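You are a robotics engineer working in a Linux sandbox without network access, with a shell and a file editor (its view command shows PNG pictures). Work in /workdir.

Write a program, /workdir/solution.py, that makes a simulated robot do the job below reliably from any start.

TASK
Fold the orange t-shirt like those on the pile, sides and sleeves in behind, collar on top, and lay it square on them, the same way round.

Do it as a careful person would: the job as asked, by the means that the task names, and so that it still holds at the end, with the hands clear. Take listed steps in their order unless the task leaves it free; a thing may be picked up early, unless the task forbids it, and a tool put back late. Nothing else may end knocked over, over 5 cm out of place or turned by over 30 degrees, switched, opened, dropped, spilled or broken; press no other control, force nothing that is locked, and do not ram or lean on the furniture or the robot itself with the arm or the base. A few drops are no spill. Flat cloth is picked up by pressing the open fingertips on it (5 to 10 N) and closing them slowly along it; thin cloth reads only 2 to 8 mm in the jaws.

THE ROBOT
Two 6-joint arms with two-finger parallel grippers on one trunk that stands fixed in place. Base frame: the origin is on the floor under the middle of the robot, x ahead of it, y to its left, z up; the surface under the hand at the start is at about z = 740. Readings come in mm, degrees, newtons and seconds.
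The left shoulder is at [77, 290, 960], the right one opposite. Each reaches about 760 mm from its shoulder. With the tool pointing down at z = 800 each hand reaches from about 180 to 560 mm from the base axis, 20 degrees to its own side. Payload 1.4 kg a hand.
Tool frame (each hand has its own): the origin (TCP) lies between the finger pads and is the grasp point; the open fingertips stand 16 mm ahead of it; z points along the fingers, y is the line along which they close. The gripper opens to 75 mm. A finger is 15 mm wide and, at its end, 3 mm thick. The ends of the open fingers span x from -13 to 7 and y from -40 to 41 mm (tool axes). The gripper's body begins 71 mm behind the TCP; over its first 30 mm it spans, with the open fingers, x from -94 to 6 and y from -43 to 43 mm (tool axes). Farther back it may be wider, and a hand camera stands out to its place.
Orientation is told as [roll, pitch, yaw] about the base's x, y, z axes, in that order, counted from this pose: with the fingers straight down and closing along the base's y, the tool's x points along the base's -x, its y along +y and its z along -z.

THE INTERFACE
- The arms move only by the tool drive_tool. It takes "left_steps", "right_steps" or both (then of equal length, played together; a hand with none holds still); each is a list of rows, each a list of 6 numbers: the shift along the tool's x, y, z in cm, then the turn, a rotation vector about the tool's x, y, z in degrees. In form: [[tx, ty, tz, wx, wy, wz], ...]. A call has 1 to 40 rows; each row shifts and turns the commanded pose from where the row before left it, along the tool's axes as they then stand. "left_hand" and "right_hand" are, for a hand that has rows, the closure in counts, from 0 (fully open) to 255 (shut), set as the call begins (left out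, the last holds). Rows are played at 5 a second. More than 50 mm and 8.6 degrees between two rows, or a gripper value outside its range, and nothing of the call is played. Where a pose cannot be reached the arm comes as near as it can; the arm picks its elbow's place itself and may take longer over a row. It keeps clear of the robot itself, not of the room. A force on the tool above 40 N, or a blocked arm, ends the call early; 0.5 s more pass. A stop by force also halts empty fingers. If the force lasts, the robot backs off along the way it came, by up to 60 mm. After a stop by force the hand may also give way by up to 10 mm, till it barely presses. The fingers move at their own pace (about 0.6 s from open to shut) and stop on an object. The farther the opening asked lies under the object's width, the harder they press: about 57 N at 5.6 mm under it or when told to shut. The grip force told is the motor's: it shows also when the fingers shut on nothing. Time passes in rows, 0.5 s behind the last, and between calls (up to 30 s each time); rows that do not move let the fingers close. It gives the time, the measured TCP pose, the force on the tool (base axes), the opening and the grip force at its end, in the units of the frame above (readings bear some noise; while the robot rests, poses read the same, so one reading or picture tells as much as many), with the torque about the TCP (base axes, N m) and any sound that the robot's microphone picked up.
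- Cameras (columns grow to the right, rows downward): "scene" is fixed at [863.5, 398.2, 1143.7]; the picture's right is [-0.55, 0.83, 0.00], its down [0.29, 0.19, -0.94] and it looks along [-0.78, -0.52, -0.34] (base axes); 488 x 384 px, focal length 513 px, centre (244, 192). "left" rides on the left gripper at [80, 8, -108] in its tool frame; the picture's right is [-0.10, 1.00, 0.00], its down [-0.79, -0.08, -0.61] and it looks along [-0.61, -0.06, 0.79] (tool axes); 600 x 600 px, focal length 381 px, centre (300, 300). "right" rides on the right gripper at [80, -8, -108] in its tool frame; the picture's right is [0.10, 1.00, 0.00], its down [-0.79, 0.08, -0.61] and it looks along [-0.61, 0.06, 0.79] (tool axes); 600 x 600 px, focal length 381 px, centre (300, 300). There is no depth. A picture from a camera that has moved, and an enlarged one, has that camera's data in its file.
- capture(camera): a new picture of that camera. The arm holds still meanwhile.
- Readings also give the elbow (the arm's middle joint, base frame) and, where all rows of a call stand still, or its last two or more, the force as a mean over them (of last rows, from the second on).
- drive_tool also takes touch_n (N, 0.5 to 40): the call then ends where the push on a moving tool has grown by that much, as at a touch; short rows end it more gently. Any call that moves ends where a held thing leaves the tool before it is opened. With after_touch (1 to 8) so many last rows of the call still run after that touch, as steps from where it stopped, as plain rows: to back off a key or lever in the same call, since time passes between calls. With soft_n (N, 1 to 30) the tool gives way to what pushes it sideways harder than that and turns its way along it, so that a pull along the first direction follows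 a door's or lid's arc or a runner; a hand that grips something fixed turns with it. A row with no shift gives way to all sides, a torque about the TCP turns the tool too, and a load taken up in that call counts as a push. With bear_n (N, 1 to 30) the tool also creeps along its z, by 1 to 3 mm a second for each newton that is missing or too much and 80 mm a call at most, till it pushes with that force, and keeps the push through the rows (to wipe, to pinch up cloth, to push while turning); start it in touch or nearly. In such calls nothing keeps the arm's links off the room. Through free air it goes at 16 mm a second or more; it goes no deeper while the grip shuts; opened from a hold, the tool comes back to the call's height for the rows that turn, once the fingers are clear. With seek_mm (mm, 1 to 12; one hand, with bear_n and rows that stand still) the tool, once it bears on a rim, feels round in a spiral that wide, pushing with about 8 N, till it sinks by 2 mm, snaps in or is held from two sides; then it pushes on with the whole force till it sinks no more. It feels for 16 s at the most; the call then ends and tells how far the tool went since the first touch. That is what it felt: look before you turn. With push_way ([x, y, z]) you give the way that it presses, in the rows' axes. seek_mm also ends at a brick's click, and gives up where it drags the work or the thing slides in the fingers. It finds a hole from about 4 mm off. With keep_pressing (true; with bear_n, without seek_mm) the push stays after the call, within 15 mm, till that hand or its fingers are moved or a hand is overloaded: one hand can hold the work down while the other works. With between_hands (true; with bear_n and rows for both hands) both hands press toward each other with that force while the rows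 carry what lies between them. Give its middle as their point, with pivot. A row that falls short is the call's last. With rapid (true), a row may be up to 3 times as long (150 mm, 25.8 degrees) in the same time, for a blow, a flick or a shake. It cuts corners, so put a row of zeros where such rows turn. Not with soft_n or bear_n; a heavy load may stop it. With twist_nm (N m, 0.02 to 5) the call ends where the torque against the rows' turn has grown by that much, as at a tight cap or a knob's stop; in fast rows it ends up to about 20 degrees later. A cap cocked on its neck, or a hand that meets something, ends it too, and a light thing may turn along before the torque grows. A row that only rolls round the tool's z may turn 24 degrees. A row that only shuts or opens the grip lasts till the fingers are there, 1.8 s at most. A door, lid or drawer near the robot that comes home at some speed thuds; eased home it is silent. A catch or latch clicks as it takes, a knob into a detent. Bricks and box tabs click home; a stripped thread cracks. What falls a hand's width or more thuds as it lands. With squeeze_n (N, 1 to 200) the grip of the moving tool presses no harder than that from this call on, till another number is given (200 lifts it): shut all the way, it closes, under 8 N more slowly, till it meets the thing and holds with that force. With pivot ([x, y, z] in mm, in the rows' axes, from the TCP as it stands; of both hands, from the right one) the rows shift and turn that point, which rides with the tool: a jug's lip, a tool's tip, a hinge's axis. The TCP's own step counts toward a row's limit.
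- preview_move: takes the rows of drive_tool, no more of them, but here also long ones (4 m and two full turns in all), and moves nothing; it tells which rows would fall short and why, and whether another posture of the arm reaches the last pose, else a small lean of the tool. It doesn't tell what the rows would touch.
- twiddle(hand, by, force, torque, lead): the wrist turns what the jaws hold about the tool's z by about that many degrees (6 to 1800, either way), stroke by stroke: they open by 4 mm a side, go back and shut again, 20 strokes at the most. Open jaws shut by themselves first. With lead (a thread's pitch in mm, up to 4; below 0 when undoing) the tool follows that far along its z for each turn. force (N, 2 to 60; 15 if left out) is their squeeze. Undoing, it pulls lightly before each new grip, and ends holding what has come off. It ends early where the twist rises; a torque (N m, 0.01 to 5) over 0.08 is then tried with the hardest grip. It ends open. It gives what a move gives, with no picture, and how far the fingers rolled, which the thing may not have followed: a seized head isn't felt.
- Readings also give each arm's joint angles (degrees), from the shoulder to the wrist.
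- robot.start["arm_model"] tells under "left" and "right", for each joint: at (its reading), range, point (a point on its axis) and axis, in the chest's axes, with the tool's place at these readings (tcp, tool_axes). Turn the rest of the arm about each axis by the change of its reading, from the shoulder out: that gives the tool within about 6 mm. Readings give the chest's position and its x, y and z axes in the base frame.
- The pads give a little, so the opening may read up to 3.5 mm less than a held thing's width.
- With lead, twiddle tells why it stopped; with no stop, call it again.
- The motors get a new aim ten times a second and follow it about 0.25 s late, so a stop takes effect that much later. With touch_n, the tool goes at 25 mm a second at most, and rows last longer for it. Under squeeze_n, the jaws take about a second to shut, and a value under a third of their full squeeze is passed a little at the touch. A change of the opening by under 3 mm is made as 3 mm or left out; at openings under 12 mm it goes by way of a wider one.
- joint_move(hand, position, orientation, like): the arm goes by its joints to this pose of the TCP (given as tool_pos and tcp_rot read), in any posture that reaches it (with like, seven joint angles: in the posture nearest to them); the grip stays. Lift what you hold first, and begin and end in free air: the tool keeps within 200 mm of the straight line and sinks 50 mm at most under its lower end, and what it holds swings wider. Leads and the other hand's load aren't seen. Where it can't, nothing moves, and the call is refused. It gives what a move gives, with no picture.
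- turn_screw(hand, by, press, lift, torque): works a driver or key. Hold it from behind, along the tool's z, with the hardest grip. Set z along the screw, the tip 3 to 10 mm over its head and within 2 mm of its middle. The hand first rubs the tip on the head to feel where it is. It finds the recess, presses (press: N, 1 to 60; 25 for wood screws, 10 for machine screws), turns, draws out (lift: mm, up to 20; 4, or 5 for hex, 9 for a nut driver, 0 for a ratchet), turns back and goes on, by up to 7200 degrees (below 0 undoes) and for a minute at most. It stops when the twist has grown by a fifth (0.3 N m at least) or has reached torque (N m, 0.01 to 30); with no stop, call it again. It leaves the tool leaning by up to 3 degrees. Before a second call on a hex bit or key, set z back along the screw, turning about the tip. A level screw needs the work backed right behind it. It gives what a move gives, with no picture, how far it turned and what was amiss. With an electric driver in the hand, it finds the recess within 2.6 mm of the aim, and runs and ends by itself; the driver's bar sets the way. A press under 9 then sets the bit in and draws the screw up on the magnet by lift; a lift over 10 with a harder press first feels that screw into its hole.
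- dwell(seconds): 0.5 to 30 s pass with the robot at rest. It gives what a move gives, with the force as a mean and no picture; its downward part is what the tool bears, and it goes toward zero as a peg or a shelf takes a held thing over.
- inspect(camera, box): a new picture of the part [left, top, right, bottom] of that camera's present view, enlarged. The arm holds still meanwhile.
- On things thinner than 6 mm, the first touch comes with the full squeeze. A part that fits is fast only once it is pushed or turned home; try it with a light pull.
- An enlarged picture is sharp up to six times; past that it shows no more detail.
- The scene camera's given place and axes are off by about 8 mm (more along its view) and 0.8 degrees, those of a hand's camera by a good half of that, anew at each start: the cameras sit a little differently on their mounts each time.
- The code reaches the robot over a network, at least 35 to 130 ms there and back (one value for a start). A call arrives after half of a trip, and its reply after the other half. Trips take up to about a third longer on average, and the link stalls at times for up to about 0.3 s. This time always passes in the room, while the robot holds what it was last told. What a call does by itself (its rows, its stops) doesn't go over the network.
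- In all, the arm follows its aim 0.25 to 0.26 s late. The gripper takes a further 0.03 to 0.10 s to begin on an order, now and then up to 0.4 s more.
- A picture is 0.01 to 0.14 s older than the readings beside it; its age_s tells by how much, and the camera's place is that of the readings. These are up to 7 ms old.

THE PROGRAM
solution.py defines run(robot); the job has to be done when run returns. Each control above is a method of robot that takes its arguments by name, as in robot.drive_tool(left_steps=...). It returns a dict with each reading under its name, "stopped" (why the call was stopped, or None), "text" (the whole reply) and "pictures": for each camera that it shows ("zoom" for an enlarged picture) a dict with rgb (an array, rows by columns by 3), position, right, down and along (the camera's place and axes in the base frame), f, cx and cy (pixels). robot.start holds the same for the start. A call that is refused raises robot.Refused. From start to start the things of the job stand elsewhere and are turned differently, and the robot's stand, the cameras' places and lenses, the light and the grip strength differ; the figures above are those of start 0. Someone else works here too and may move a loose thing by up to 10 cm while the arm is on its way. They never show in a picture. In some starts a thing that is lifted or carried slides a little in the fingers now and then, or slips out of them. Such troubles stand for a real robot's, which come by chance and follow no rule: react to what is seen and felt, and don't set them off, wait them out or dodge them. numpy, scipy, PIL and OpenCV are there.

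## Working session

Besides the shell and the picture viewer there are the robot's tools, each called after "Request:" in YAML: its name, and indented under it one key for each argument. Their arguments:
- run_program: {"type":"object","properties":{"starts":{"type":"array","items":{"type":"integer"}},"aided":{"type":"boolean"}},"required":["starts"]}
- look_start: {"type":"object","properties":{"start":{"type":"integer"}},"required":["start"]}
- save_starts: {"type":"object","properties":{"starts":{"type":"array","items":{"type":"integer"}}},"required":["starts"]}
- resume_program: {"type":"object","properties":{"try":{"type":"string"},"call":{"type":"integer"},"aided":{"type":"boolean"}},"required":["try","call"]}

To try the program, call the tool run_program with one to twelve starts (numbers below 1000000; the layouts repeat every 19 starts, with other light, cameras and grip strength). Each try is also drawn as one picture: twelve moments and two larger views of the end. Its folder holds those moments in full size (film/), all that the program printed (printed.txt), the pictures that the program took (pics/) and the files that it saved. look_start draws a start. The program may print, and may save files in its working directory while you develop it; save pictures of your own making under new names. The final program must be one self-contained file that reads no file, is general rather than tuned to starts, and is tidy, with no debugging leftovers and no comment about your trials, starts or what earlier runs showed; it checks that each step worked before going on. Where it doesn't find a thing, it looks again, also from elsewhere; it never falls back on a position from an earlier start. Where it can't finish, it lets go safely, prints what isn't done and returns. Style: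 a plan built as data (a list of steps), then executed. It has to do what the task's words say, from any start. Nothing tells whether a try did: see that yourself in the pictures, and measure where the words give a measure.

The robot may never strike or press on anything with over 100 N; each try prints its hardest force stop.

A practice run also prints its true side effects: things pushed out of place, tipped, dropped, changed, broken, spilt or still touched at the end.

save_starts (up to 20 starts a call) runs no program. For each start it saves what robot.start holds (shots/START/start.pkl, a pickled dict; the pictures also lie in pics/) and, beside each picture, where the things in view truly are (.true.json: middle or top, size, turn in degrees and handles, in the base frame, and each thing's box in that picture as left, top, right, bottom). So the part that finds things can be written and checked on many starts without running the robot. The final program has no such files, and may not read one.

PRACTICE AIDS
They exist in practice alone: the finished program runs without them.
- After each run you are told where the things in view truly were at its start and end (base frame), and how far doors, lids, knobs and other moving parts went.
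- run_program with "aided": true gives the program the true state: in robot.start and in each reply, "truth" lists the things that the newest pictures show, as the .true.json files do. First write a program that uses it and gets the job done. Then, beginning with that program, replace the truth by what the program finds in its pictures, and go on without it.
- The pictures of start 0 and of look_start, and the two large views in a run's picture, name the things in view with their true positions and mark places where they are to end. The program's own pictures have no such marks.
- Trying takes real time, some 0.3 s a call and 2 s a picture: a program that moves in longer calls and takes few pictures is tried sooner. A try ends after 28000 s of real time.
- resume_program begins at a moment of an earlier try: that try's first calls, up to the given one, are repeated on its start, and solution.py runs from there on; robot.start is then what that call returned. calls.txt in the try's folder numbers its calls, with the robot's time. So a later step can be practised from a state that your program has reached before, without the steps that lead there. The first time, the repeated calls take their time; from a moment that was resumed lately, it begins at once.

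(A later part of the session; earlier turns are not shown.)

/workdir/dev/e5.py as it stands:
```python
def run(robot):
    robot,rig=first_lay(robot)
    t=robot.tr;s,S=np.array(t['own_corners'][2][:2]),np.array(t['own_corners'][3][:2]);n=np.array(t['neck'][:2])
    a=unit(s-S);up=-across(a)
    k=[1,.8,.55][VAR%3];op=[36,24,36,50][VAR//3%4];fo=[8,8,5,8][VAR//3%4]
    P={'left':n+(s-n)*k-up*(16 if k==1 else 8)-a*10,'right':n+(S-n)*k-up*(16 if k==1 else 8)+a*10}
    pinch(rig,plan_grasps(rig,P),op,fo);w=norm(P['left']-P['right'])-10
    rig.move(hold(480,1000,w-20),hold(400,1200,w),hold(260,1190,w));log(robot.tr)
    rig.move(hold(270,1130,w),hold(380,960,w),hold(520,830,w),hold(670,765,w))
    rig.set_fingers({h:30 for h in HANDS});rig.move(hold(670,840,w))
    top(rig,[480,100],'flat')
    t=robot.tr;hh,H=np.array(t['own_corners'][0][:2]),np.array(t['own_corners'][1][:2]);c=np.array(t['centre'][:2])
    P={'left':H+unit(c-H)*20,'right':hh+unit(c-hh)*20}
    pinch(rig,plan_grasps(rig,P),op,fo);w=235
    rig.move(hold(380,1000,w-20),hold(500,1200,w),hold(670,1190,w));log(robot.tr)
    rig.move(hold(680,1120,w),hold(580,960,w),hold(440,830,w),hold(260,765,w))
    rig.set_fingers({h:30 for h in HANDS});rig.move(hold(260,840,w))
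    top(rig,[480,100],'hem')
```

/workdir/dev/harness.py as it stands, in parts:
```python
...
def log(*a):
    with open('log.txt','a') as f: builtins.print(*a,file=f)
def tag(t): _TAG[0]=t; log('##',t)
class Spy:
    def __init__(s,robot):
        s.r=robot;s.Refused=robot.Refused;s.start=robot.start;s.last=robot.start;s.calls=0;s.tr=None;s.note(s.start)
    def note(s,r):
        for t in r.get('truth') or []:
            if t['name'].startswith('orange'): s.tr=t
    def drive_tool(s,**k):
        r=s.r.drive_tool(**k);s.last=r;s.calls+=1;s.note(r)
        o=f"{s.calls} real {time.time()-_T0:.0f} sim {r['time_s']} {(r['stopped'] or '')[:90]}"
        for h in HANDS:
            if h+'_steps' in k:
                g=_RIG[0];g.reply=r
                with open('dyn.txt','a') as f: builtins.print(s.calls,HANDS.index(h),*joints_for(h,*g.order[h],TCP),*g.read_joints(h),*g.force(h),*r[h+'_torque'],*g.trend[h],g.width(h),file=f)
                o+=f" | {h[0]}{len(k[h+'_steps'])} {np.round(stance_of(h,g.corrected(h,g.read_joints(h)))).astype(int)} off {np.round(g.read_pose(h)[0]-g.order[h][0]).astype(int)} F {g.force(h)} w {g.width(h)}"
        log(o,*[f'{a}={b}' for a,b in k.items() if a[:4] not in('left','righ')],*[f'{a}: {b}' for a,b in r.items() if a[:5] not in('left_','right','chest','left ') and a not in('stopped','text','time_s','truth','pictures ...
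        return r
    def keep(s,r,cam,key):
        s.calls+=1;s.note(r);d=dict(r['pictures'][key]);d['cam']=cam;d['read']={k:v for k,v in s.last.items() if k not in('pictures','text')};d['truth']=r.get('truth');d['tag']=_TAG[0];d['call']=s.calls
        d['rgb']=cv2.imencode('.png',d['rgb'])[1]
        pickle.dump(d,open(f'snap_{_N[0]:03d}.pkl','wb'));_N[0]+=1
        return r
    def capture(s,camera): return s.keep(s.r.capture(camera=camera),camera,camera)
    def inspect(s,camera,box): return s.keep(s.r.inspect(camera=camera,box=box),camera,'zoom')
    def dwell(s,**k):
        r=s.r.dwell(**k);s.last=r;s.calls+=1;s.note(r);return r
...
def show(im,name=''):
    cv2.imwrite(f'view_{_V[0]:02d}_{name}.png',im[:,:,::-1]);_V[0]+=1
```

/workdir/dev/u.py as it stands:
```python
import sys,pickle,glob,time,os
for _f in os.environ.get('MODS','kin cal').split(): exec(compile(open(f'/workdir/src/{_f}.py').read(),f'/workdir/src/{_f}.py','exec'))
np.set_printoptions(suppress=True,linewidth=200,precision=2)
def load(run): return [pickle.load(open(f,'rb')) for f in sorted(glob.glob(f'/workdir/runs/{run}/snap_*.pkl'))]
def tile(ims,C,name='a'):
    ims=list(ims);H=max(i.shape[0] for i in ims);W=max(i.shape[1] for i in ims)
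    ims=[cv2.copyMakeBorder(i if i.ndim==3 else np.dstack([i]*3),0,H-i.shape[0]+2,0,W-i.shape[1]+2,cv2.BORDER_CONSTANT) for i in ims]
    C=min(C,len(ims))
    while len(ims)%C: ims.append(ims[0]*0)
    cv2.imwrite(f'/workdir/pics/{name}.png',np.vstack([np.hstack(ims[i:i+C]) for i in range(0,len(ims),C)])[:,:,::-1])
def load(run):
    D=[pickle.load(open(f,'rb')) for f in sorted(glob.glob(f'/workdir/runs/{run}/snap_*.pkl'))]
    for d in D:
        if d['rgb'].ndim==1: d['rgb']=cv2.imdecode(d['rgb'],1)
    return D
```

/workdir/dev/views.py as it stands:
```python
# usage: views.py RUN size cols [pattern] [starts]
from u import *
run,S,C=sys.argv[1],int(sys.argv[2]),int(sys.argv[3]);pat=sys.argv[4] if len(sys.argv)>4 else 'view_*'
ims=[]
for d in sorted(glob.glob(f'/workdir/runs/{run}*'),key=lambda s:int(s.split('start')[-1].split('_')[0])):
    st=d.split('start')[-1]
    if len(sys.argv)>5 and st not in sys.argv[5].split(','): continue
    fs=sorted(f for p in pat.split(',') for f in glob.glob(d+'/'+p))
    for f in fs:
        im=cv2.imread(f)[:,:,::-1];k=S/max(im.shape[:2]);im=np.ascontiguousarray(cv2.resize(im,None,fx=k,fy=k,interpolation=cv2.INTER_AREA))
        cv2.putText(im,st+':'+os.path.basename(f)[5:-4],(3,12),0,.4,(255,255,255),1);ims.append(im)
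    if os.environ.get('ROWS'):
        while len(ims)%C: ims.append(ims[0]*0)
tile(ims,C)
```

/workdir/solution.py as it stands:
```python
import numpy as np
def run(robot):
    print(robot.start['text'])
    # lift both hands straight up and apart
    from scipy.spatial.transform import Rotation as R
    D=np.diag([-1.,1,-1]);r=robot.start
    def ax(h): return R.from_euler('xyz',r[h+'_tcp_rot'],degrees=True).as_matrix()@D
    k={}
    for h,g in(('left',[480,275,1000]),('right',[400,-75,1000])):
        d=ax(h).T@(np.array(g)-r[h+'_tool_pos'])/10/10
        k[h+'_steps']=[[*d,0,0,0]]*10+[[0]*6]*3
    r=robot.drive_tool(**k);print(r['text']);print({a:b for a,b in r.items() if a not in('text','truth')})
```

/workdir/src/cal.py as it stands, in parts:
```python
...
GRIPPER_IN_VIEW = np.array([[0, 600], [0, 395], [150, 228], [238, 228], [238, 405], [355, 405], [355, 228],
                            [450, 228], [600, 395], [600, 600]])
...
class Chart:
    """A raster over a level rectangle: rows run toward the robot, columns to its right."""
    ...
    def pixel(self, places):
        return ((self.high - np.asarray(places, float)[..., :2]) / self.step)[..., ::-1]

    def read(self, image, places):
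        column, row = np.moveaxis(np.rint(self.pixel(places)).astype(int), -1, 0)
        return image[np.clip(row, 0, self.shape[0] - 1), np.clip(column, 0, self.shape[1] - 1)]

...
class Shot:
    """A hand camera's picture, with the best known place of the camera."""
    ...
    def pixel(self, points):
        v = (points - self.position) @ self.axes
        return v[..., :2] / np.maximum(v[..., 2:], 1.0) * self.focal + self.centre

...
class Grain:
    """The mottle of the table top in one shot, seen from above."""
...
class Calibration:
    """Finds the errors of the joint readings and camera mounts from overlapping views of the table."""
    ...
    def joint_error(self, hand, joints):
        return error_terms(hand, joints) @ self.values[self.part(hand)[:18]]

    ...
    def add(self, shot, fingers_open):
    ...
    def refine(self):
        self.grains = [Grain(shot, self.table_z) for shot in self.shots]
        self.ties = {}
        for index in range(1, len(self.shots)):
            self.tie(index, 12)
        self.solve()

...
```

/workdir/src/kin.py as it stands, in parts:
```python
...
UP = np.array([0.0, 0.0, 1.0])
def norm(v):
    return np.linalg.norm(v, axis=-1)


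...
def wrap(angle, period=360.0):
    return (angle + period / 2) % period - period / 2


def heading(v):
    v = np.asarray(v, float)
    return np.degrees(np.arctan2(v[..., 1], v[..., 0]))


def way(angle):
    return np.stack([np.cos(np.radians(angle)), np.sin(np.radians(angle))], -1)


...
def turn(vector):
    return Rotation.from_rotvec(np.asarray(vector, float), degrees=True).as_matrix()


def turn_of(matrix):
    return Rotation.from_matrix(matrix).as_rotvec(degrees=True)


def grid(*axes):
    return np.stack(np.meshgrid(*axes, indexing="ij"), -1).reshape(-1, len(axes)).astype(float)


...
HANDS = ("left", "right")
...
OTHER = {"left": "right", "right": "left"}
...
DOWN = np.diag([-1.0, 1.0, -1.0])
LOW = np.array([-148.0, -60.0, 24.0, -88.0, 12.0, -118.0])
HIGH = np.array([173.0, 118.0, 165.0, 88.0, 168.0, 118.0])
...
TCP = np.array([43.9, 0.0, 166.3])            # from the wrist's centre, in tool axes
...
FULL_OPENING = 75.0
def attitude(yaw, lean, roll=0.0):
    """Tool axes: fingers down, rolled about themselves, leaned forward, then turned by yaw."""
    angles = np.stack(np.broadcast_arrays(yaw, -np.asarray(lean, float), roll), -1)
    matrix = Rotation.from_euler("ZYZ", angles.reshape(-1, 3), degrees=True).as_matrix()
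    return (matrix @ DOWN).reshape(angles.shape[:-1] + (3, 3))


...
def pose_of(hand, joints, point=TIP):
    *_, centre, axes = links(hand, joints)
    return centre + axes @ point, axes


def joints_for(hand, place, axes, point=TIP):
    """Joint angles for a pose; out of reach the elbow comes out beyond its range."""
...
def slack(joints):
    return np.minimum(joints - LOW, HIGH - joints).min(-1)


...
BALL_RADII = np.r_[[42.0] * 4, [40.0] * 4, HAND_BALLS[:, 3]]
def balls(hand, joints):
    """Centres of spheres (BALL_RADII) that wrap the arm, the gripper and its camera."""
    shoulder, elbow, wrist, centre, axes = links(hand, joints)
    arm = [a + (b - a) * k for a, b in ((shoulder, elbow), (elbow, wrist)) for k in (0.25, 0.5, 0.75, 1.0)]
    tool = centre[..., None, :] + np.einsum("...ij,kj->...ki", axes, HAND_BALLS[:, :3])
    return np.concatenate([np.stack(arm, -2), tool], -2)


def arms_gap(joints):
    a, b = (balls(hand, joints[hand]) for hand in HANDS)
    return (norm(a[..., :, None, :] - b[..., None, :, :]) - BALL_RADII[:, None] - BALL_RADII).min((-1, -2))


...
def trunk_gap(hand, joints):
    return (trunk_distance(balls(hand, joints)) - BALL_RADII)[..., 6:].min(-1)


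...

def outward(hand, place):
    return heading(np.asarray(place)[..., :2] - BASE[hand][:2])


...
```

```bash
cd /workdir && head -24 runs/008_start76/printed.txt; for s in 190 57 95; do echo; sed -n 6,26p runs/007_start$s/log.txt | grep -v "^{\|^laid\|^##" | cut -c1-220; done
```

```text
time_s: 54.1
left_tool_pos: [526.3, 219.8, 942.3]
left_tcp_rot: [-0.3, -9.5, -8.9]
left_ft_force: [2.4, 0.2, -0.8]
left_torque: [-0.06, -0.09, -0.03]
left_gripper_width: 2.6
left_finger_force: 15.1
left_joint angles: [9.7, 54.7, 0.0, 32.0, 83.8, 89.9, 0.7]
left_elbow: [292.0, 260.0, 1113.1]
left hand out of reach, approached as far as the arm can: row 7 (row 7: joint 4 at its end (1 is at the shoulder); short by 46.0 mm and 2.0 degrees)
right_tool_pos: [473.9, -73.1, 1003.2]
right_tcp_rot: [1.1, -17.3, 30.2]
right_ft_force: [-0.8, -0.7, -0.5]
right_torque: [-0.02, 0.06, 0.05]
right_gripper_width: 1.9
right_finger_force: 57.2
right_joint angles: [28.3, 47.5, 0.0, 31.1, 84.2, 88.4, -1.8]
right_elbow: [249.0, -198.1, 1138.1]
left joints allow a turn about the tool's z of: [120.0, -120.0]
right joints allow a turn about the tool's z of: [120.0, -120.0]
chest position: [0.1, -0.1, 960.0]
chest axes: [[1.0, 0.0, -0.0001], [0.0, 1.0, 0.0], [0.0001, 0.0, 1.0]]
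time_s: 56.7
left_tool_pos: [486.3, 263.0, 990.6]

7 real 17 sim 16.4  | l18 [407  73 816 -34  16] off [3 0 7] F [ 0.1 -1.1  0.1] w 36.0 | r18 [582 -32 813  27  30] off [-2 -2  4] F [-3.5 -1.6 -0.5] w 36.0
10 real 32 sim 18.2  | l4 [404  74 744 -33  15] off [ 16 -10  24] F [-0.5  0.2  8.7] w 36.0 | r4 [587 -28 750  27  31] off [32 16 53] F [-1.7 -0.8 10.8] w 36.0
11 real 49 sim 19.2  | l1 [405  73 744 -33  15] off [ 17 -11  25] F [-0.5  0.3  9. ] w 4.2 | r1 [586 -22 750  28  31] off [0 6 0] F [-2.7 -0.8 10.1] w 3.1
12 real 68 sim 20.2  | l2 [400  77 760 -33  14] off [-4  4 -9] F [ 2.1 -1.8 -1.2] w 4.2 | r2 [583 -24 751  28  30] off [ -1   5 -18] F [-1.2 -0.5  5. ] w 3.1
PINCH 36 8 {'left': (4.2, array([-33.4,  15. ])), 'right': (3.1, array([27.3, 30. ]))}
13 real 117 sim 22.4  | l29 [ 479  239 1065   -9   25] off [140 -31 299] F [-1.7  0.6 -1.8] w 3.8 | r29 [ 482  -33 1009   32   24] off [150  32 234] F [-1.8 -1.  -1.4] w 3.1
14 real 133 sim 23.4  | l1 [ 479  239 1066   -9   25] off [0 0 1] F [ 1.2 -0.6  0.6] w 39.9 | r1 [ 484  -32 1014   32   25] off [2 1 5] F [-0.5 -0.4 -0.2] w 40.2
15 real 141 sim 25.2  | l6 [337 268 867  -6   2] off [ 7 -2  8] F [ 0.9 -0.1  0.1] w 39.9 | r6 [332 -74 858  40   0] off [ 2 -4 -2] F [2.2 2.1 0.4] w 40.2
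16 real 144 sim 29.2  | l17 [ 356  188 1110  103  -37] off [ 2  2 -3] F [ 0.8  0.8 -0.9] w 74.9 | r17 [ 282 -139 1226 -102  -52] off [-1 -1 -2] F [-0.7  1.  -2.8] w 74.9
gap 141.5857093157886
19 real 152 sim 33.8  | l15 [525 220 816  -8   1] off [3 1 6] F [-4.1  0.3 -0.6] w 50.0 | r15 [480 -69 819  14   1] off [ 7 -4  9] F [ 2.6  1.4 -0.3] w 50.0
22 real 164 sim 35.5  | l4 [527 219 743  -8   1] off [16 -1 29] F [ 3.7 -0.5  7.5] w 50.0 | r4 [473 -74 745  14   0] off [ 9 -1 30] F [-1.9 -1.5  6.6] w 50.0
23 real 242 sim 41.1  | l1 [524 216 744  -9   0] off [13 -5 29] F [ 2.  -0.6  8.2] w 5.9 | r1 [474 -69 745  14   0] off [10  3 30] F [-1.8 -0.5  7.4] w 2.4
24 real 276 sim 42.6  | l2 [521 217 764  -9   0] off [-1 -2 -6] F [-2.1 -0.5 -0.4] w 4.9 | r2 [469 -70 760  14  -1] off [-4 -4 -9] F [-0.2 -0.6 -1.7] w 2.4
PINCH 50 8 {'left': (4.9, array([-9.9,  0. ])), 'right': (2.4, array([14.5,  0. ]))}
25 real 340 sim 45.8  | l13 [ 257  238 1193  -16   48] off [-3 -1  3] F [-0.7 -0.5  0.7] w 4.9 | r13 [ 261  -40 1193   53   44] off [ 1 -1  3] F [1.1 0.5 1.5] w 2.4
26 real 409 sim 49.6  | l15 [666 240 772  -5  30] off [-4  1  7] F [-2.2  0.4 -0.6] w 4.9 | r15 [674 -38 782  23  44] off [ 4  1 17] F [1.8 0.6 0.6] w 2.4
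27 real 424 sim 50.6  | l1 [669 240 773  -5  30] off [-1  1  8] F [-0.9 -0.  -0.4] w 30.1 | r1 [675 -38 782  23  44] off [ 5  2 17] F [ 0.9  0.4 -0. ] w 30.4

7 real 20 sim 17.4  | l18 [407  69 817 -34  16] off [ 2 -5  7] F [0.2 0.1 1. ] w 36.0 | r18 [583 -32 815  27  30] off [-1 -2  5] F [ 0.5 -0.1  0.1] w 36.0
10 real 39 sim 19.5  | l4 [402  73 741 -34  15] off [ 14 -11  21] F [-1.1  0.4  8.9] w 36.0 | r4 [583 -31 741  27  30] off [28 12 43] F [-4.  -0.9  8.7] w 36.0
11 real 73 sim 21.6  | l1 [403  73 741 -33  15] off [ 15 -11  21] F [-0.5  0.3  9.2] w 4.8 | r1 [583 -28 741  27  30] off [28 15 43] F [-1.4 -0.8  8.1] w 3.4
12 real 90 sim 22.7  | l2 [397  78 760 -33  13] off [ -7   4 -10] F [ 0.4  0.1 -1. ] w 4.8 | r2 [577 -34 752  27  28] off [ -6  -4 -18] F [ 2.   0.7 -1.6] w 3.4
PINCH 36 8 {'left': (4.8, array([-33.4,  15. ])), 'right': (3.4, array([27.3, 30. ]))}
13 real 173 sim 29.2  | l29 [336 267 770  -7   0] off [ 6 -2  0] F [ 2.3 -1.3 -0.9] w 4.6 | r29 [332 -62 764  40   1] off [ 2  7 -6] F [ 1.7  1.1 -0.5] w 3.4
14 real 185 sim 30.2  | l1 [332 269 769  -7  -1] off [ 2 -1 -1] F [ 1.3 -0.5 -0.4] w 39.6 | r1 [329 -65 765  40   0] off [ 0  5 -5] F [ 0.2  0.5 -0.3] w 40.3
15 real 192 sim 31.3  | l2 [329 269 858  -6  -1] off [-1 -1 -2] F [-0.1 -0.2 -1. ] w 39.6 | r2 [326 -68 855  40  -1] off [-4  2 -4] F [-0.2 -1.3  0.1] w 40.3
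16 real 195 sim 35.6  | l17 [ 393  221 1095  116  -35] off [-1  1 -7] F [ 0.6 -0.3  0.6] w 74.6 | r17 [ 293 -106 1230  -96  -48] off [ 3  2 -2] F [ 0.8  0.3 -1.7] w 74.9
gap 194.3870384182644
19 real 203 sim 40.5  | l18 [658 171 816 -12  35] off [-3  2  6] F [-4.8  0.3  0.3] w 24.2 | r18 [313 -69 815  42   1] off [2 2 5] F [0.  0.8 0.3] w 24.0
22 real 215 sim 42.3  | l4 [660 171 740 -12  35] off [32 -6 51] F [-3.4 -0.1  8.2] w 24.2 | r4 [311 -70 742  42   0] off [ 7  6 15] F [-0.4  0.4  7. ] w 24.0
23 real 291 sim 48.0  | l1 [662 172 740 -12  35] off [3 1 0] F [-1.3  0.2  8.5] w 1.7 | r1 [311 -71 742  42   0] off [ 7  5 15] F [0.3 0.3 7.2] w 3.1
24 real 307 sim 49.0  | l2 [652 172 742 -12  33] off [ -7   2 -28] F [-2.8  0.9  3.3] w 1.7 | r2 [307 -76 762  42  -2] off [-3 -4 -7] F [-0.8 -0.1 -1.4] w 3.1
PINCH 24 8 {'left': (1.7, array([-12.3,  35. ])), 'right': (3.1, array([42.4,  0. ]))}
25 real 343 sim 51.7  | l15 [ 461  293 1088    0   23] off [ 208  -18 -101] F [-2.4  0.3 -1.8] w 1.7 | r15 [ 431 -101 1120   28   33] off [170   8 -68] F [-2.  -0.9 -2.3] w 3.1
26 real 385 sim 56.0  | l18 [654 315 775   1  30] off [-16   8  10] F [-4.6  0.1  0.6] w 1.7 | r18 [ 669 -104  774   18   38] off [-1  3  9] F [-2.  -0.2  0.6] w 3.1
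27 real 401 sim 57.4  | l1 [656 315 776   1  30] off [-14   8  11] F [-0.8  0.3  0.2] w 29.8 | r1 [ 668 -104  773   18   38] off [-2  4  8] F [ 0.1 -0.  -0.1] w 30.0

7 real 14 sim 11.9  | l17 [406  73 812 -34  15] off [ 1 -1  3] F [-0.7  0.5 -0.4] w 35.9 | r17 [585 -38 811  27  30] off [ 1 -8  2] F [-3.8 -2.3 -0.1] w 35.9
10 real 25 sim 13.7  | l4 [405  72 741 -34  15] off [ 17 -12  22] F [ 1.8  0.9 11.7] w 35.9 | r4 [588 -34 744  27  31] off [33 10 47] F [-4.4 -3.3 10.7] w 35.9
11 real 109 sim 19.4  | l1 [403  69 741 -34  15] off [ 15 -15  22] F [ 0.1 -0.9  9.8] w 7.0 | r1 [588 -28 744  27  31] off [33 16 47] F [-0.8 -0.4  9.2] w 2.7
12 real 138 sim 20.9  | l2 [397  75 761 -34  13] off [-7  2 -8] F [ 0.4  0.1 -0.5] w 3.9 | r2 [578 -31 753  28  29] off [ -5  -1 -16] F [ 0.  -0.6 -0.5] w 2.7
PINCH 36 8 {'left': (3.9, array([-33.4,  15. ])), 'right': (2.7, array([27.3, 30. ]))}
13 real 299 sim 27.4  | l29 [337 270 769  -6   0] off [7 0 0] F [ 1.4 -1.  -0.8] w 3.9 | r29 [333 -68 763  40   0] off [ 3  2 -7] F [ 1.9  2.  -0.3] w 2.3
14 real 375 sim 33.1  | l1 [331 271 768  -6  -1] off [ 1  1 -2] F [ 1.2 -0.1 -0.6] w 39.8 | r1 [331 -70 762  40  -1] off [ 1  0 -7] F [ 0.7  0.4 -0. ] w 40.2
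15 real 389 sim 34.1  | l2 [326 271 855  -6  -1] off [-4  1 -5] F [-0.4 -0.2 -0.6] w 39.8 | r2 [329 -71 853  40  -1] off [-1 -1 -7] F [-2.   0.4 -0.1] w 40.6
16 real 399 sim 38.3  | l17 [ 355  274 1116  125  -46] off [ 0  2 -6] F [ 0.3 -0.5 -1.8] w 74.9 | r17 [ 301  -27 1181  -81  -41] off [ 2  2 -6] F [ 0.   1.2 -2. ] w 74.9
gap 73.40622310145778
19 real 406 sim 43.5  | l19 [606  61 812 -23  30] off [-2  2  3] F [ 1.  -0.5 -0.1] w 23.8 | r19 [414 -78 813  31   0] off [-1  0  4] F [-4.1 -2.2 -0.7] w 24.2
22 real 417 sim 45.3  | l4 [607  60 740 -23  30] off [ 28 -12  47] F [-0.1 -0.4  9.5] w 23.8 | r4 [415 -77 742  32   0] off [ 9  6 22] F [ 0.5 -0.3  7.7] w 24.2
23 real 434 sim 46.8  | l1 [608  60 740 -23  30] off [1 0 0] F [-0.8  0.5  8.7] w 2.0 | r1 [415 -77 742  32   0] off [ 9  6 22] F [0.1 0.1 8.6] w 1.6
24 real 447 sim 47.9  | l2 [594  66 742 -24  26] off [-13   6 -27] F [-4.6  2.3  3.8] w 2.0 | r2 [408 -81 755  31  -2] off [ -6  -3 -14] F [ 0.5  0.4 -0.7] w 1.6
PINCH 24 8 {'left': (2.0, array([-23.7,  30. ])), 'right': (1.6, array([32.,  0.]))}
25 real 471 sim 50.5  | l14 [ 459  202 1087  -14   24] off [ 206  -17 -103] F [ 1.3 -0.4  1.1] w 2.0 | r14 [ 435   -9 1108   38   38] off [173   3 -80] F [-1.4 -1.  -1.9] w 1.6
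26 real 516 sim 54.6  | l17 [644 214 753  -8  27] off [-25   1 -13] F [-0.2  0.   0.2] w 2.0 | r17 [668 -10 775  26  45] off [-2  4 10] F [-4.3 -1.3  1.1] w 1.6
27 real 525 sim 55.7  | l1 [645 214 753  -8  27] off [1 0 0] F [-1.3 -0.   0.2] w 30.0 | r1 [672  -8 778  26  46] off [ 2  5 13] F [-0.2  0.1  0. ] w 29.6
```

```bash
cd /workdir/dev && python3 views.py 007 330 4 'view_*' 19,38,133,209
```

```text
(no output)
```

View /workdir/pics/a.png

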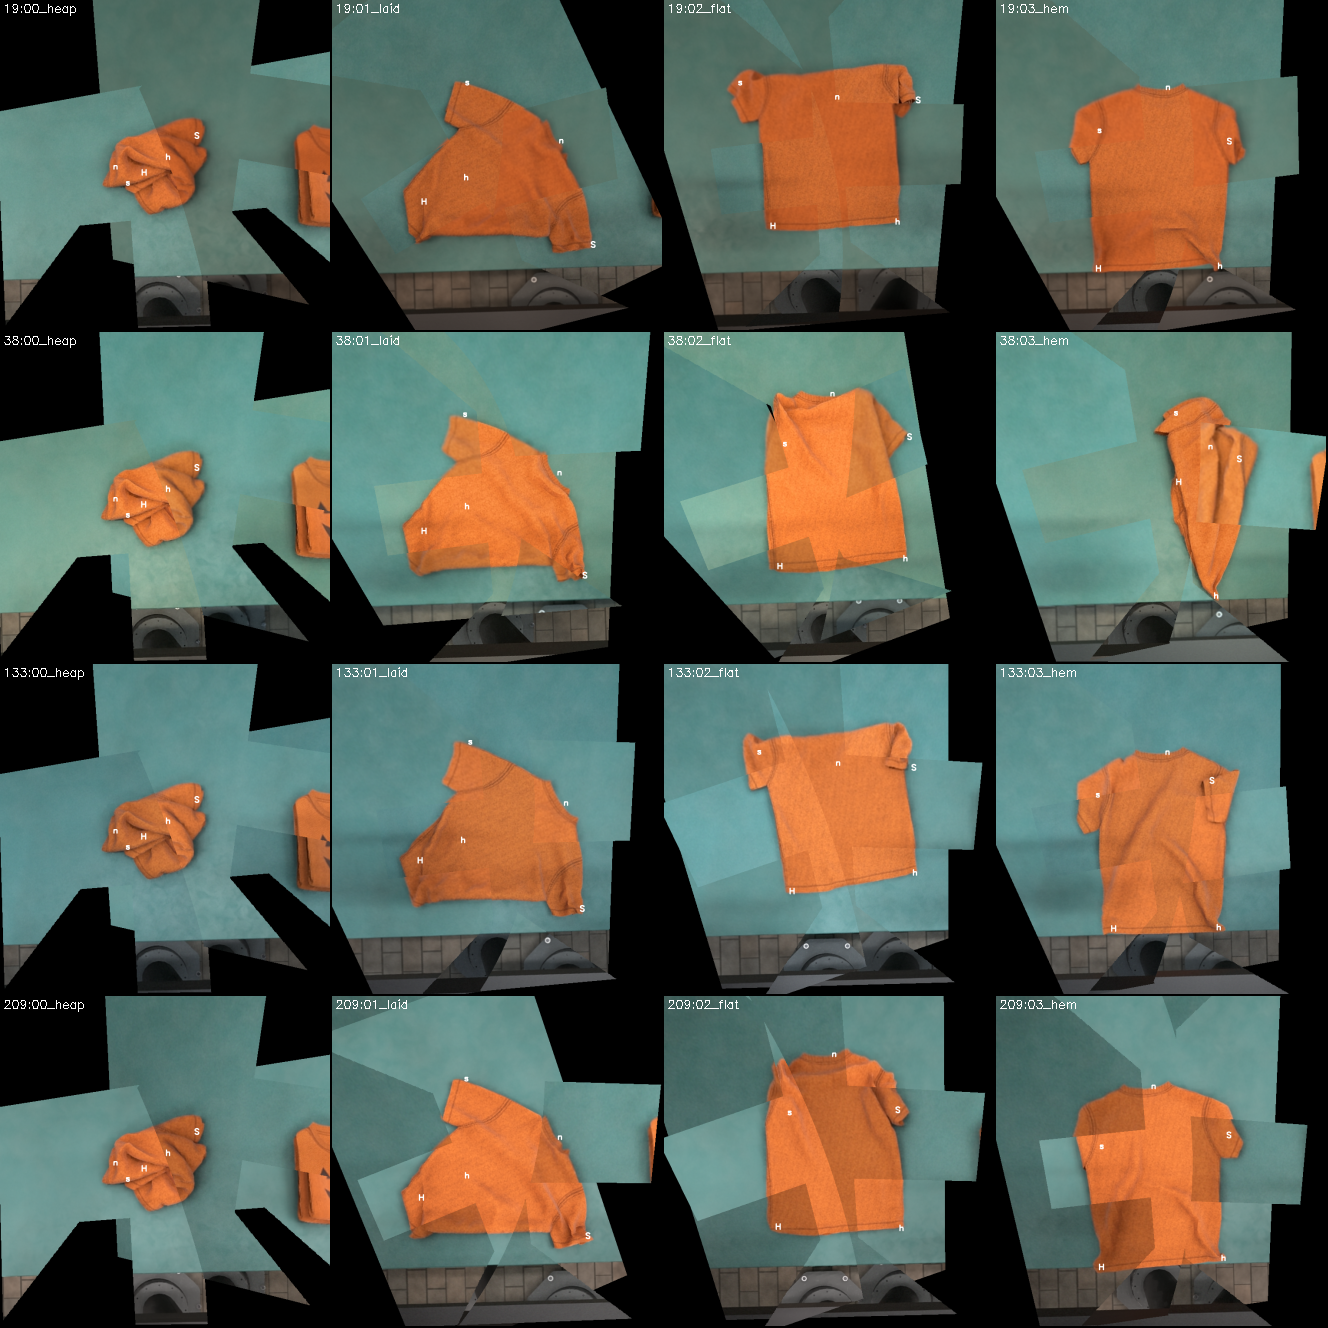

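```bash
cd /workdir && cp src/rig.py dev/rig_old.py && python3 - <<'E'
import re
s=open('src/rig.py').read()
look=s[s.index('# ---------------------------------------------------------------- looking'):]
open('src/look.py','w').write(look)
k=open('src/kin.py').read()
a=k.index('LEANS = ');b=k.index('def outward')
open('src/kin.py','w').write(k[:a]+k[b:])
E
cat > src/rig.py <<'E'
# ---------------------------------------------------------------- moving

class Trouble(Exception):
    """A step did not work out; the plan decides how to go on."""


ROW_TIME, ROW_TURN, TRAVEL_SPEED = 0.2, 7.4, 210.0
FRICTION_LAG = np.array([0.17, 0.55, 0.35, 0.25, 0.35, 0.35])
ARMS_GAP, TRUNK_GAP = 58.0, 25.0
TWISTS_AND_LEANS = grid(np.arange(-180, 180, 15), [-30, -15, 0, 8, 16, 24, 31, 38, 44, 55, 67, 80, 95, 110])
BULKY = np.r_[4:15, 18, 19]                   # the balls from the forearm on, without the fingers


def through(points, pieces=12):
    """A finely drawn polyline through the given points."""
    points = np.asarray(points, float)
    ticks = np.linspace(0, len(points) - 1, (len(points) - 1) * pieces + 1)
    return np.column_stack([np.interp(ticks, np.arange(len(points)), column) for column in points.T])


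def rows_of(tracks, speed):
    """Resamples finely drawn joint tracks into rows that all hands play together."""
    span = 0.0
    for hand, track in tracks.items():
        place, axes = pose_of(hand, track, TCP)
        turned = norm(turn_of(axes[:-1].transpose(0, 2, 1) @ axes[1:]))
        span = np.maximum(span, np.maximum(norm(np.diff(place, axis=0)) / (speed * ROW_TIME), turned / ROW_TURN))
    clock = np.r_[0.0, np.cumsum(span + 1e-6)]
    ticks = np.linspace(0, clock[-1], math.ceil(clock[-1]) + 1)[1:]
    return {hand: np.column_stack([np.interp(ticks, clock, q) for q in track.T]) for hand, track in tracks.items()}


def postures(hand, waypoint, floor):
    """Joint angles that reach a waypoint (x, y, z, wanted yaw, its weight), and the cost of each."""
    twist, lean = TWISTS_AND_LEANS.T
    joints = joints_for(hand, waypoint[:3], attitude(waypoint[3] + twist, lean))
    fits = slack(joints) > 4.0
    if not fits.any():
        raise Trouble(f"the {hand} hand cannot reach {np.round(waypoint[:3])}")
    joints, twist, lean = joints[fits], twist[fits], lean[fits]
    spheres = balls(hand, joints)[:, BULKY]
    above = (spheres[..., 2] - BALL_RADII[BULKY] - floor(spheres)).min(1)
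    fault = np.maximum(0, 9.0 - above) + np.maximum(0, TRUNK_GAP - trunk_gap(hand, joints))
    return joints, waypoint[4] * (twist / 45) ** 2 + 0.1 * (lean / 45) ** 2 + 3.0 * fault + 0.5 / slack(joints)


def cheapest_track(options, start):
    """Picks one posture per waypoint so that postures and the steps between them cost least."""
    total, last, trail = np.zeros(1), start, []
    for joints, cost in options:
        step = np.zeros((len(joints), 1)) if last is None else (((joints[:, None] - last) / 45) ** 2).sum(-1)
        trail.append((step + total).argmin(1))
        total, last = (step + total).min(1) + cost, joints
    track, pick = [], total.argmin()
    for (joints, _), before in zip(options[::-1], trail[::-1]):
        track.append(joints[pick])
        pick = before[pick]
    return np.array(track[::-1]), total.min()


def plan_tracks(paths, floor, starts=None):
    """Joint tracks along the hands' waypoints that keep the arms apart, and their cost."""
    options = {hand: [postures(hand, waypoint, floor) for waypoint in path] for hand, path in paths.items()}
    tracks, costs = {}, {}
    for hand in list(paths) * (1 if len(paths) == 1 else 3):
        priced = options[hand]
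        if len(tracks) == 2:
            gaps = arms_gap(tracks)
            if gaps.min() >= ARMS_GAP:
                break
            priced = [(joints, cost + (np.maximum(0, ARMS_GAP - arms_gap({hand: joints, OTHER[hand]: other})) / 3
                                       if gap < 150 else 0))
                      for (joints, cost), other, gap in zip(priced, tracks[OTHER[hand]], gaps)]
        tracks[hand], costs[hand] = cheapest_track(priced, starts[hand][None] if starts else None)
    if len(tracks) == 2 and arms_gap(tracks).min() < ARMS_GAP - 10:
        raise Trouble("the arms would be in each other's way")
    return tracks, sum(costs.values())


class Rig:
    """The robot, moved in calibrated coordinates."""

    def __init__(self, robot):
        self.robot, self.reply = robot, robot.start
        self.calibration = Calibration()
        self.order, self.aim, self.trend = {}, {}, {}
        self.take_readings_as_orders(HANDS)

    @property
    def table_z(self):
        return self.calibration.table_z

    def read_pose(self, hand):
        axes = Rotation.from_euler("xyz", self.reply[hand + "_tcp_rot"], degrees=True).as_matrix() @ DOWN
        return np.array(self.reply[hand + "_tool_pos"], float), axes

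    def read_joints(self, hand):
        return joints_for(hand, *self.read_pose(hand), TCP)

    def corrected(self, hand, joints):
        return joints + self.calibration.joint_error(hand, joints)

    def joints(self, hand):
        """The true joint angles that the hand was last sent to."""
        return self.corrected(hand, self.aim[hand])

    def tip(self, hand):
        return pose_of(hand, self.corrected(hand, self.read_joints(hand)))[0]

    def width(self, hand):
        return self.reply[hand + "_gripper_width"]

    def force(self, hand):
        return np.array(self.reply.get(hand + "_mean force", self.reply[hand + "_ft_force"]), float)

    def take_readings_as_orders(self, hands):
        for hand in hands:
            self.order[hand], self.aim[hand], self.trend[hand] = self.read_pose(hand), self.read_joints(hand), np.zeros(6)

    def step_to(self, hand, joints):
        """The row that takes the hand's order to true joint angles, ahead of friction."""
        error = self.calibration.joint_error
        aim = joints - error(hand, joints - error(hand, joints))
        self.trend[hand], self.aim[hand] = np.clip(self.trend[hand] + aim - self.aim[hand], -1, 1), aim
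        place, axes = self.order[hand]
        goal = pose_of(hand, np.clip(aim + FRICTION_LAG * self.trend[hand], LOW, HIGH), TCP)
        shift, turned = axes.T @ (goal[0] - place), turn_of(axes.T @ goal[1])
        share = 1 / max(1, norm(shift) / 49.8, norm(turned) / 8.55)
        self.order[hand] = place + axes @ shift * share, axes @ turn(turned * share)
        return (np.r_[shift / 10, turned] * share).tolist()

    def drive(self, steps, opening=None, **options):
        for hand, rows in steps.items():
            options[hand + "_steps"] = rows
            if opening and hand in opening:
                options[hand + "_hand"] = int(round(255 * (1 - opening[hand] / FULL_OPENING)))
        try:
            self.reply = self.robot.drive_tool(**options)
            fault = self.reply["stopped"] or next((key for key in self.reply if "out of reach" in key), None)
        except self.robot.Refused as refusal:
            fault = str(refusal)
        if fault:
            self.take_readings_as_orders(steps)
            raise Trouble(f"a move was cut short: {fault}")

    def play(self, rows, opening=None, **options):
        """Drives the hands through rows of joint angles."""
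        for first in range(0, len(next(iter(rows.values()))), 40):
            self.drive({hand: [self.step_to(hand, q) for q in joints[first:first + 40]] for hand, joints in rows.items()},
                       opening, **options)

    def follow(self, tracks, speed=TRAVEL_SPEED, opening=None, **options):
        """Drives the hands from where they are along tracks of joint angles."""
        tracks = {hand: through(np.vstack([self.joints(hand), track]), 6) for hand, track in tracks.items()}
        self.play(rows_of(tracks, np.repeat(speed, 6) if np.ndim(speed) else speed), opening, **options)

    def travel(self, goals, opening=None):
        """Takes empty hands to joint angles, keeping clear of each other, the trunk and the cloth."""
        now = {hand: self.joints(hand) for hand in HANDS}
        end = {hand: goals.get(hand, now[hand]) for hand in HANDS}
        best = None
        for detours in grid(range(4), range(4)).astype(int):
            tracks, gaps = {}, []
            for hand, detour in zip(HANDS, detours):
                middle = (now[hand] + end[hand]) / 2
                middle += ([0] * 6, [0, -12, -5, 0, 0, 0], [-18, -14, 0, 0, 0, 0], [-40, -25, 5, 0, 0, 0])[detour]
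                tracks[hand] = through([now[hand], middle, end[hand]])
                low = (balls(hand, tracks[hand])[..., 2] - BALL_RADII).min(1)
                gaps += [trunk_gap(hand, tracks[hand]), 35.0 + low - min(low[0], low[-1], self.table_z + 110)]
            gaps.append(arms_gap(tracks) - 30.0)
            fault = sum(max(0.0, min(30.0, gap[0], gap[-1]) - gap.min()) for gap in gaps)
            if best is None or fault + detours.sum() < best[0]:
                best = fault + detours.sum(), tracks
            if best[0] < 1:
                break
        self.play(rows_of(best[1], TRAVEL_SPEED), opening)

    def set_fingers(self, opening, rows=1, **options):
        self.drive({hand: [[0.0] * 6] * rows for hand in opening}, opening, **options)

    def shoot(self, hand):
        return Shot(hand, self.robot.capture(camera=hand)["pictures"][hand], self.read_joints(hand))

    def survey_shot(self, hand):
        shot = self.shoot(hand)
        self.calibration.add(shot, self.width(hand) > FULL_OPENING - 1)
        return shot


E
sed -i 's/rig.aim(hand)/rig.joints(hand)/' src/look.py
python3 - <<'E'
s=open('/workdir/dev/harness.py').read()
s=s.replace("if a[:5] not in('left_','right','chest','left ') and","if not a.startswith(('left_','right_','chest')) and 'joints allow' not in a and")
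s=s.replace("class Spy:","""def stance_of(hand, joints):
    place, axes = pose_of(hand, joints)
    yaw = heading(axes[:, 1]) - 90.0
    yaw = outward(hand, place) + wrap(yaw - outward(hand, place))
    return np.r_[place, yaw, math.degrees(math.atan2(axes[:2, 2] @ way(yaw), -axes[2, 2]))]
class Spy:""")
s=s.replace("    def dwell(s","""    def joint_move(s,**k):
        r=s.r.joint_move(**k);s.last=r;s.calls+=1;s.note(r);log(s.calls,'joint_move',r['time_s'],r[k['hand']+'_tool_pos'],k);return r
    def dwell(s""")
open('/workdir/dev/harness.py','w').write(s)
E
cat > dev/sk1.py <<'E'
def top(rig,c,name,r=330,R=380,z=5):
    tag(name);sh=look_at(rig,around(c,r));c=np.asarray(c[:2],float)
    v=TopView(sh,Chart(c-R,c+R,1.),rig.table_z+z);im=v.rgb.copy();t=rig.robot.tr
    for p in grid(range(0,1000,100),range(-800,800,100)): cv2.drawMarker(im,tuple(v.chart.pixel(p).astype(int).tolist()),(0,0,255) if p[0]==500 and p[1]==0 else (0,0,0),0,8,2)
    for i,p in enumerate(t['own_corners']+[t['neck']]): cv2.putText(im,'hHsSn'[i],tuple((v.chart.pixel(p)+[-5,5]).astype(int).tolist()),0,.6,(255,255,255),2)
    show(im,name);log(name,t);save(rig,name);return v
def save(rig,name):
    c=rig.calibration
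    pickle.dump(dict(order=rig.order,aim=rig.aim,trend=rig.trend,ties=c.ties,tips=c.fingertips,values=c.values,shots=[{**s.__dict__,'clear':None,'rgb':cv2.imencode('.png',s.rgb)[1]} for s in c.shots],calls=rig.robot.calls,tr=rig.robot.tr),open(f'state_{name}.pkl','wb'));log('SAVED',name,'call',rig.robot.calls)
def resume(robot,run,name):
    robot=Spy(robot);rig=_RIG[0]=Rig.__new__(Rig);rig.robot=robot;rig.calibration=c=Calibration();rig.order,rig.aim,rig.trend={},{},{}
    rig.reply=robot.dwell(seconds=.5);rig.take_readings_as_orders(HANDS)
    if isinstance(name,int):
        import glob
        for f in sorted(glob.glob(f'/workdir/runs/{run}/snap_*.pkl')):
            d=pickle.load(open(f,'rb'));d['rgb']=cv2.imdecode(d['rgb'],1);rig.reply=d['read']
            if d['call']<=name: c.add(Shot(d['cam'],d,rig.read_joints(d['cam'])),rig.width(d['cam'])>74)
        c.refine();rig.reply=robot.last;robot.calls+=name
    else:
        d=pickle.load(open(f'/workdir/runs/{run}/state_{name}.pkl','rb'));rig.order,rig.aim,rig.trend=d['order'],d['aim'],d['trend'];c.ties,c.fingertips,c.values=d['ties'],d['tips'],d['values'];robot.calls+=d['calls'];robot.tr=d['tr']
        for x in d['shots']:
            s=Shot.__new__(Shot);s.__dict__=x;s.rgb=cv2.imdecode(s.rgb,1);s.clear=cv2.fillPoly(np.ones(s.rgb.shape[:2],np.uint8),[GRIPPER_IN_VIEW],0);c.shots.append(s);c.grains.append(Grain(s,c.table_z))
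    return robot,rig
STIFF=np.array([100,100,135,50,35,35.])
def pressed(h,q,F):
    J=(pose_of(h,q+np.eye(6)*.1)[0]-pose_of(h,q)[0])/math.radians(.1)/1000
    return q+np.degrees(J@F/STIFF)
def shifted(h,q,d):
    p,a=pose_of(h,q);return joints_for(h,p+d,a)
def pinch(rig,Q,opening=30,force=7):
    G={h:shifted(h,q,UP*70) for h,q in Q.items()}
    if len(G)==1:
        o=OTHER[list(G)[0]];G[o]=ASIDE+[-35,0,0,0,0,0];G[o][4:]=rig.joints(o)[4:]
    rig.travel(G,{h:opening for h in Q})
    rig.play({h:np.array([shifted(h,q,UP*35),shifted(h,q,UP*10),pressed(h,q,-UP*force/2),pressed(h,q,-UP*force)]) for h,q in Q.items()})
    rig.set_fingers({h:0 for h in Q},4)
    rig.play({h:np.array([q,shifted(h,q,UP*15)]) for h,q in Q.items()})
def dense(P,step=70):
    P={h:np.array(p,float) for h,p in P.items()}
    n=np.ceil(np.max([np.maximum(norm(np.diff(p[:,:3],axis=0))/step,np.abs(np.diff(p[:,3]))/30) for p in P.values()],0)+1e-6).astype(int)
    t=np.concatenate([[0]]+[i+np.arange(1,k+1)/k for i,k in enumerate(n)])
    return {h:np.column_stack([np.interp(t,np.arange(len(p)),c) for c in p.T]) for h,p in P.items()},np.r_[0,np.cumsum(n)]
def carry(rig,P,opening=30,force=7,stops=(),release=30,speed=TRAVEL_SPEED,away=(0,0,70)):
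    D,idx=dense(P);T,cost=plan_tracks(D,lambda p:rig.table_z);log('cost',cost,{h:[np.round(stance_of(h,t[i])).astype(int).tolist() for i in idx] for h,t in T.items()})
    pinch(rig,{h:t[0] for h,t in T.items()},opening,force);a=0
    for s in list(stops)+[len(idx)-1]:
        if idx[s]>a: rig.follow({h:t[a+1:idx[s]+1] for h,t in T.items()},speed);a=idx[s]
        if s in stops: peek(rig,list(T))
    rig.set_fingers({h:release for h in T},2);rig.follow({h:shifted(h,t[-1],np.array(away))[None] for h,t in T.items()})
def peek(rig,hands):
    for c in ['scene']+list(HANDS): show(rig.robot.capture(camera=c)['pictures'][c]['rgb'],'p'+c[0])
VAR=int(os.getcwd().split('start')[-1].split('_')[0])//19 if 'start' in os.getcwd() else 0
E
cat > dev/mk.sh <<'E'
cd /workdir; cat src/kin.py src/cal.py src/rig.py src/look.py dev/harness.py dev/sk1.py - > solution.py
E
grep "^flat\|^hem" runs/007_start19/log.txt; grep -A2 "## flat" runs/007_start19/log.txt | cut -c1-60; sed -n 28,32p runs/007_start19/calls.txt
python3 - <<'E'
import json,glob
for s in range(19):
    o={}
    for f in glob.glob(f'/workdir/shots/{s}/pics/*.true.json'):
        j=json.load(open(f))
        for t in (j if isinstance(j,list) else j.get('things',[])):
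            c=t.get('centre') or t.get('middle') or t.get('top')
            o[t['name'][:6]+str(c[2]>760)]=c[:2]
    print(s,o)
E
```

```text
flat {'name': 'orange t-shirt', 'centre': [557.0, 87.0, 747.0], 'corners': [[347.0, -67.0, 742.0], [696.0, -75.0, 753.0], [672.0, 310.0, 747.0], [340.0, 239.0, 742.0]], 'top_z': 773.0, 'own_corners': [[349.0, -57.0, 742.0], [339.0, 231.0, 748.0], [670.0, 305.0, 741.0], [629.0, -104.0, 741.0]], 'lies_open': 0.8, 'neck': [637.0, 82.0, 742.0]}
hem {'name': 'orange t-shirt', 'centre': [461.0, 95.0, 745.0], 'corners': [[238.0, -36.0, 746.0], [603.0, -84.0, 748.0], [612.0, 268.0, 749.0], [240.0, 254.0, 742.0]], 'top_z': 766.0, 'own_corners': [[247.0, -35.0, 742.0], [241.0, 246.0, 750.0], [560.0, 242.0, 741.0], [534.0, -56.0, 741.0]], 'lies_open': 0.89, 'neck': [659.0, 85.0, 742.0]}
## flat
29 real 456 sim 64.4  | l16 [ 369  218 1091  100  -41] off [
flat {'name': 'orange t-shirt', 'centre': [557.0, 87.0, 747.
28 60.5 s drive_tool
29 64.4 s drive_tool
30 64.4 s capture
31 64.5 s capture
32 69.2 s drive_tool
0 {'orangeTrue': [498.0, 46.0], 'foldedTrue': [463.0, -353.0], 'foldedFalse': [461.0, -350.0]}
1 {'orangeTrue': [482.0, 164.0]}
2 {'orangeTrue': [483.0, 260.0], 'foldedTrue': [513.0, -203.0], 'foldedFalse': [511.0, -200.0]}
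3 {'orangeTrue': [537.0, 170.0], 'foldedTrue': [463.0, -253.0], 'foldedFalse': [461.0, -250.0]}
4 {'orangeTrue': [513.0, 196.0]}
5 {'orangeTrue': [443.0, 48.0], 'foldedTrue': [463.0, -353.0], 'foldedFalse': [461.0, -350.0]}
6 {'orangeTrue': [530.0, 174.0], 'foldedTrue': [463.0, -203.0], 'foldedFalse': [461.0, -200.0]}
7 {'orangeTrue': [506.0, 24.0], 'foldedTrue': [463.0, -353.0], 'foldedFalse': [461.0, -350.0]}
8 {'orangeTrue': [474.0, 18.0], 'foldedTrue': [463.0, -353.0], 'foldedFalse': [461.0, -350.0]}
9 {'orangeTrue': [473.0, 46.0], 'foldedTrue': [513.0, -303.0], 'foldedFalse': [511.0, -300.0]}
10 {'orangeTrue': [498.0, 52.0], 'foldedTrue': [463.0, -303.0], 'foldedFalse': [461.0, -300.0]}
11 {'orangeTrue': [415.0, -329.0], 'foldedFalse': [150.0, -573.0]}
12 {'orangeTrue': [486.0, 245.0], 'foldedTrue': [463.0, -203.0], 'foldedFalse': [461.0, -200.0]}
13 {'orangeTrue': [433.0, 260.0], 'foldedTrue': [463.0, -203.0], 'foldedFalse': [461.0, -200.0]}
14 {'orangeTrue': [490.0, 76.0], 'foldedTrue': [463.0, -303.0], 'foldedFalse': [461.0, -300.0]}
15 {'orangeTrue': [287.0, 449.0], 'foldedTrue': [612.0, 113.0], 'foldedFalse': [609.0, 114.0]}
16 {'orangeTrue': [469.0, 178.0], 'foldedTrue': [513.0, -253.0], 'foldedFalse': [511.0, -250.0]}
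17 {'orangeTrue': [401.0, 89.0]}
18 {'orangeTrue': [487.0, 41.0], 'foldedTrue': [513.0, -303.0], 'foldedFalse': [511.0, -300.0]}
```

```bash
cd /workdir && sh dev/mk.sh <<'E'
def run(robot):
    robot,rig=resume(robot,'007_start19',31)
    for h in HANDS:
        p,a=rig.order[h];rig.reply=robot.joint_move(hand=h,position=p.tolist(),orientation=Rotation.from_matrix(a@DOWN).as_euler('xyz',degrees=True).tolist())
    P={'left':[[662,297,740,0,0],[650,290,900,0,0]],'right':[[355,215,740,0,0],[400,130,880,0,0]]}
    for x,z,e in[(560,1090,90),(660,1100,90),(660,1040,85),(560,900,60),(430,810,40),(305,755,25),(305,745,60),(305,745,110),(305,745,150),(305,750,175)]:
        for h,y,d in(('left',255,135),('right',-70,35)):
            P[h].append([x-d*math.cos(math.radians(e)),y,z+d*math.sin(math.radians(e)),0,0])
    carry(rig,P,stops=[3,7])
    top(rig,[450,100],'fold1')
E
```

```text
(no output)
```

Request:
resume_program:
  try: "007_start19"
  call: 31
  aided: true

```text
start 19: the program ran to its end; ended at 99 s after 21 calls; force stops 0; side effects: none; picture: runs/009_start19/film.png
truly, at the start (base frame, mm): orange t-shirt middle [498.0, 46.0, 766.0], its own corners (two of the hem, then the upper outer ends) [[516.0, 40.0, 741.0], [480.0, 96.0, 741.0], [457.0, 132.0, 745.0], [565.0, -26.0, 741.0]], the middle of its top edge [494.0, 161.0, 741.0], 24% lying open; folded orange t-shirt middle [463.0, -353.0, 771.0], turned -89.0 degrees; folded orange t-shirt middle [461.0, -350.0, 750.0], turned -91.0 degrees
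truly, at the end (base frame, mm): orange t-shirt middle [407.0, 114.0, 749.0], its own corners (two of the hem, then the upper outer ends) [[483.0, -102.0, 742.0], [322.0, -42.0, 759.0], [433.0, 248.0, 764.0], [606.0, 173.0, 746.0]], the middle of its top edge [383.0, 295.0, 742.0], 61% lying open
```

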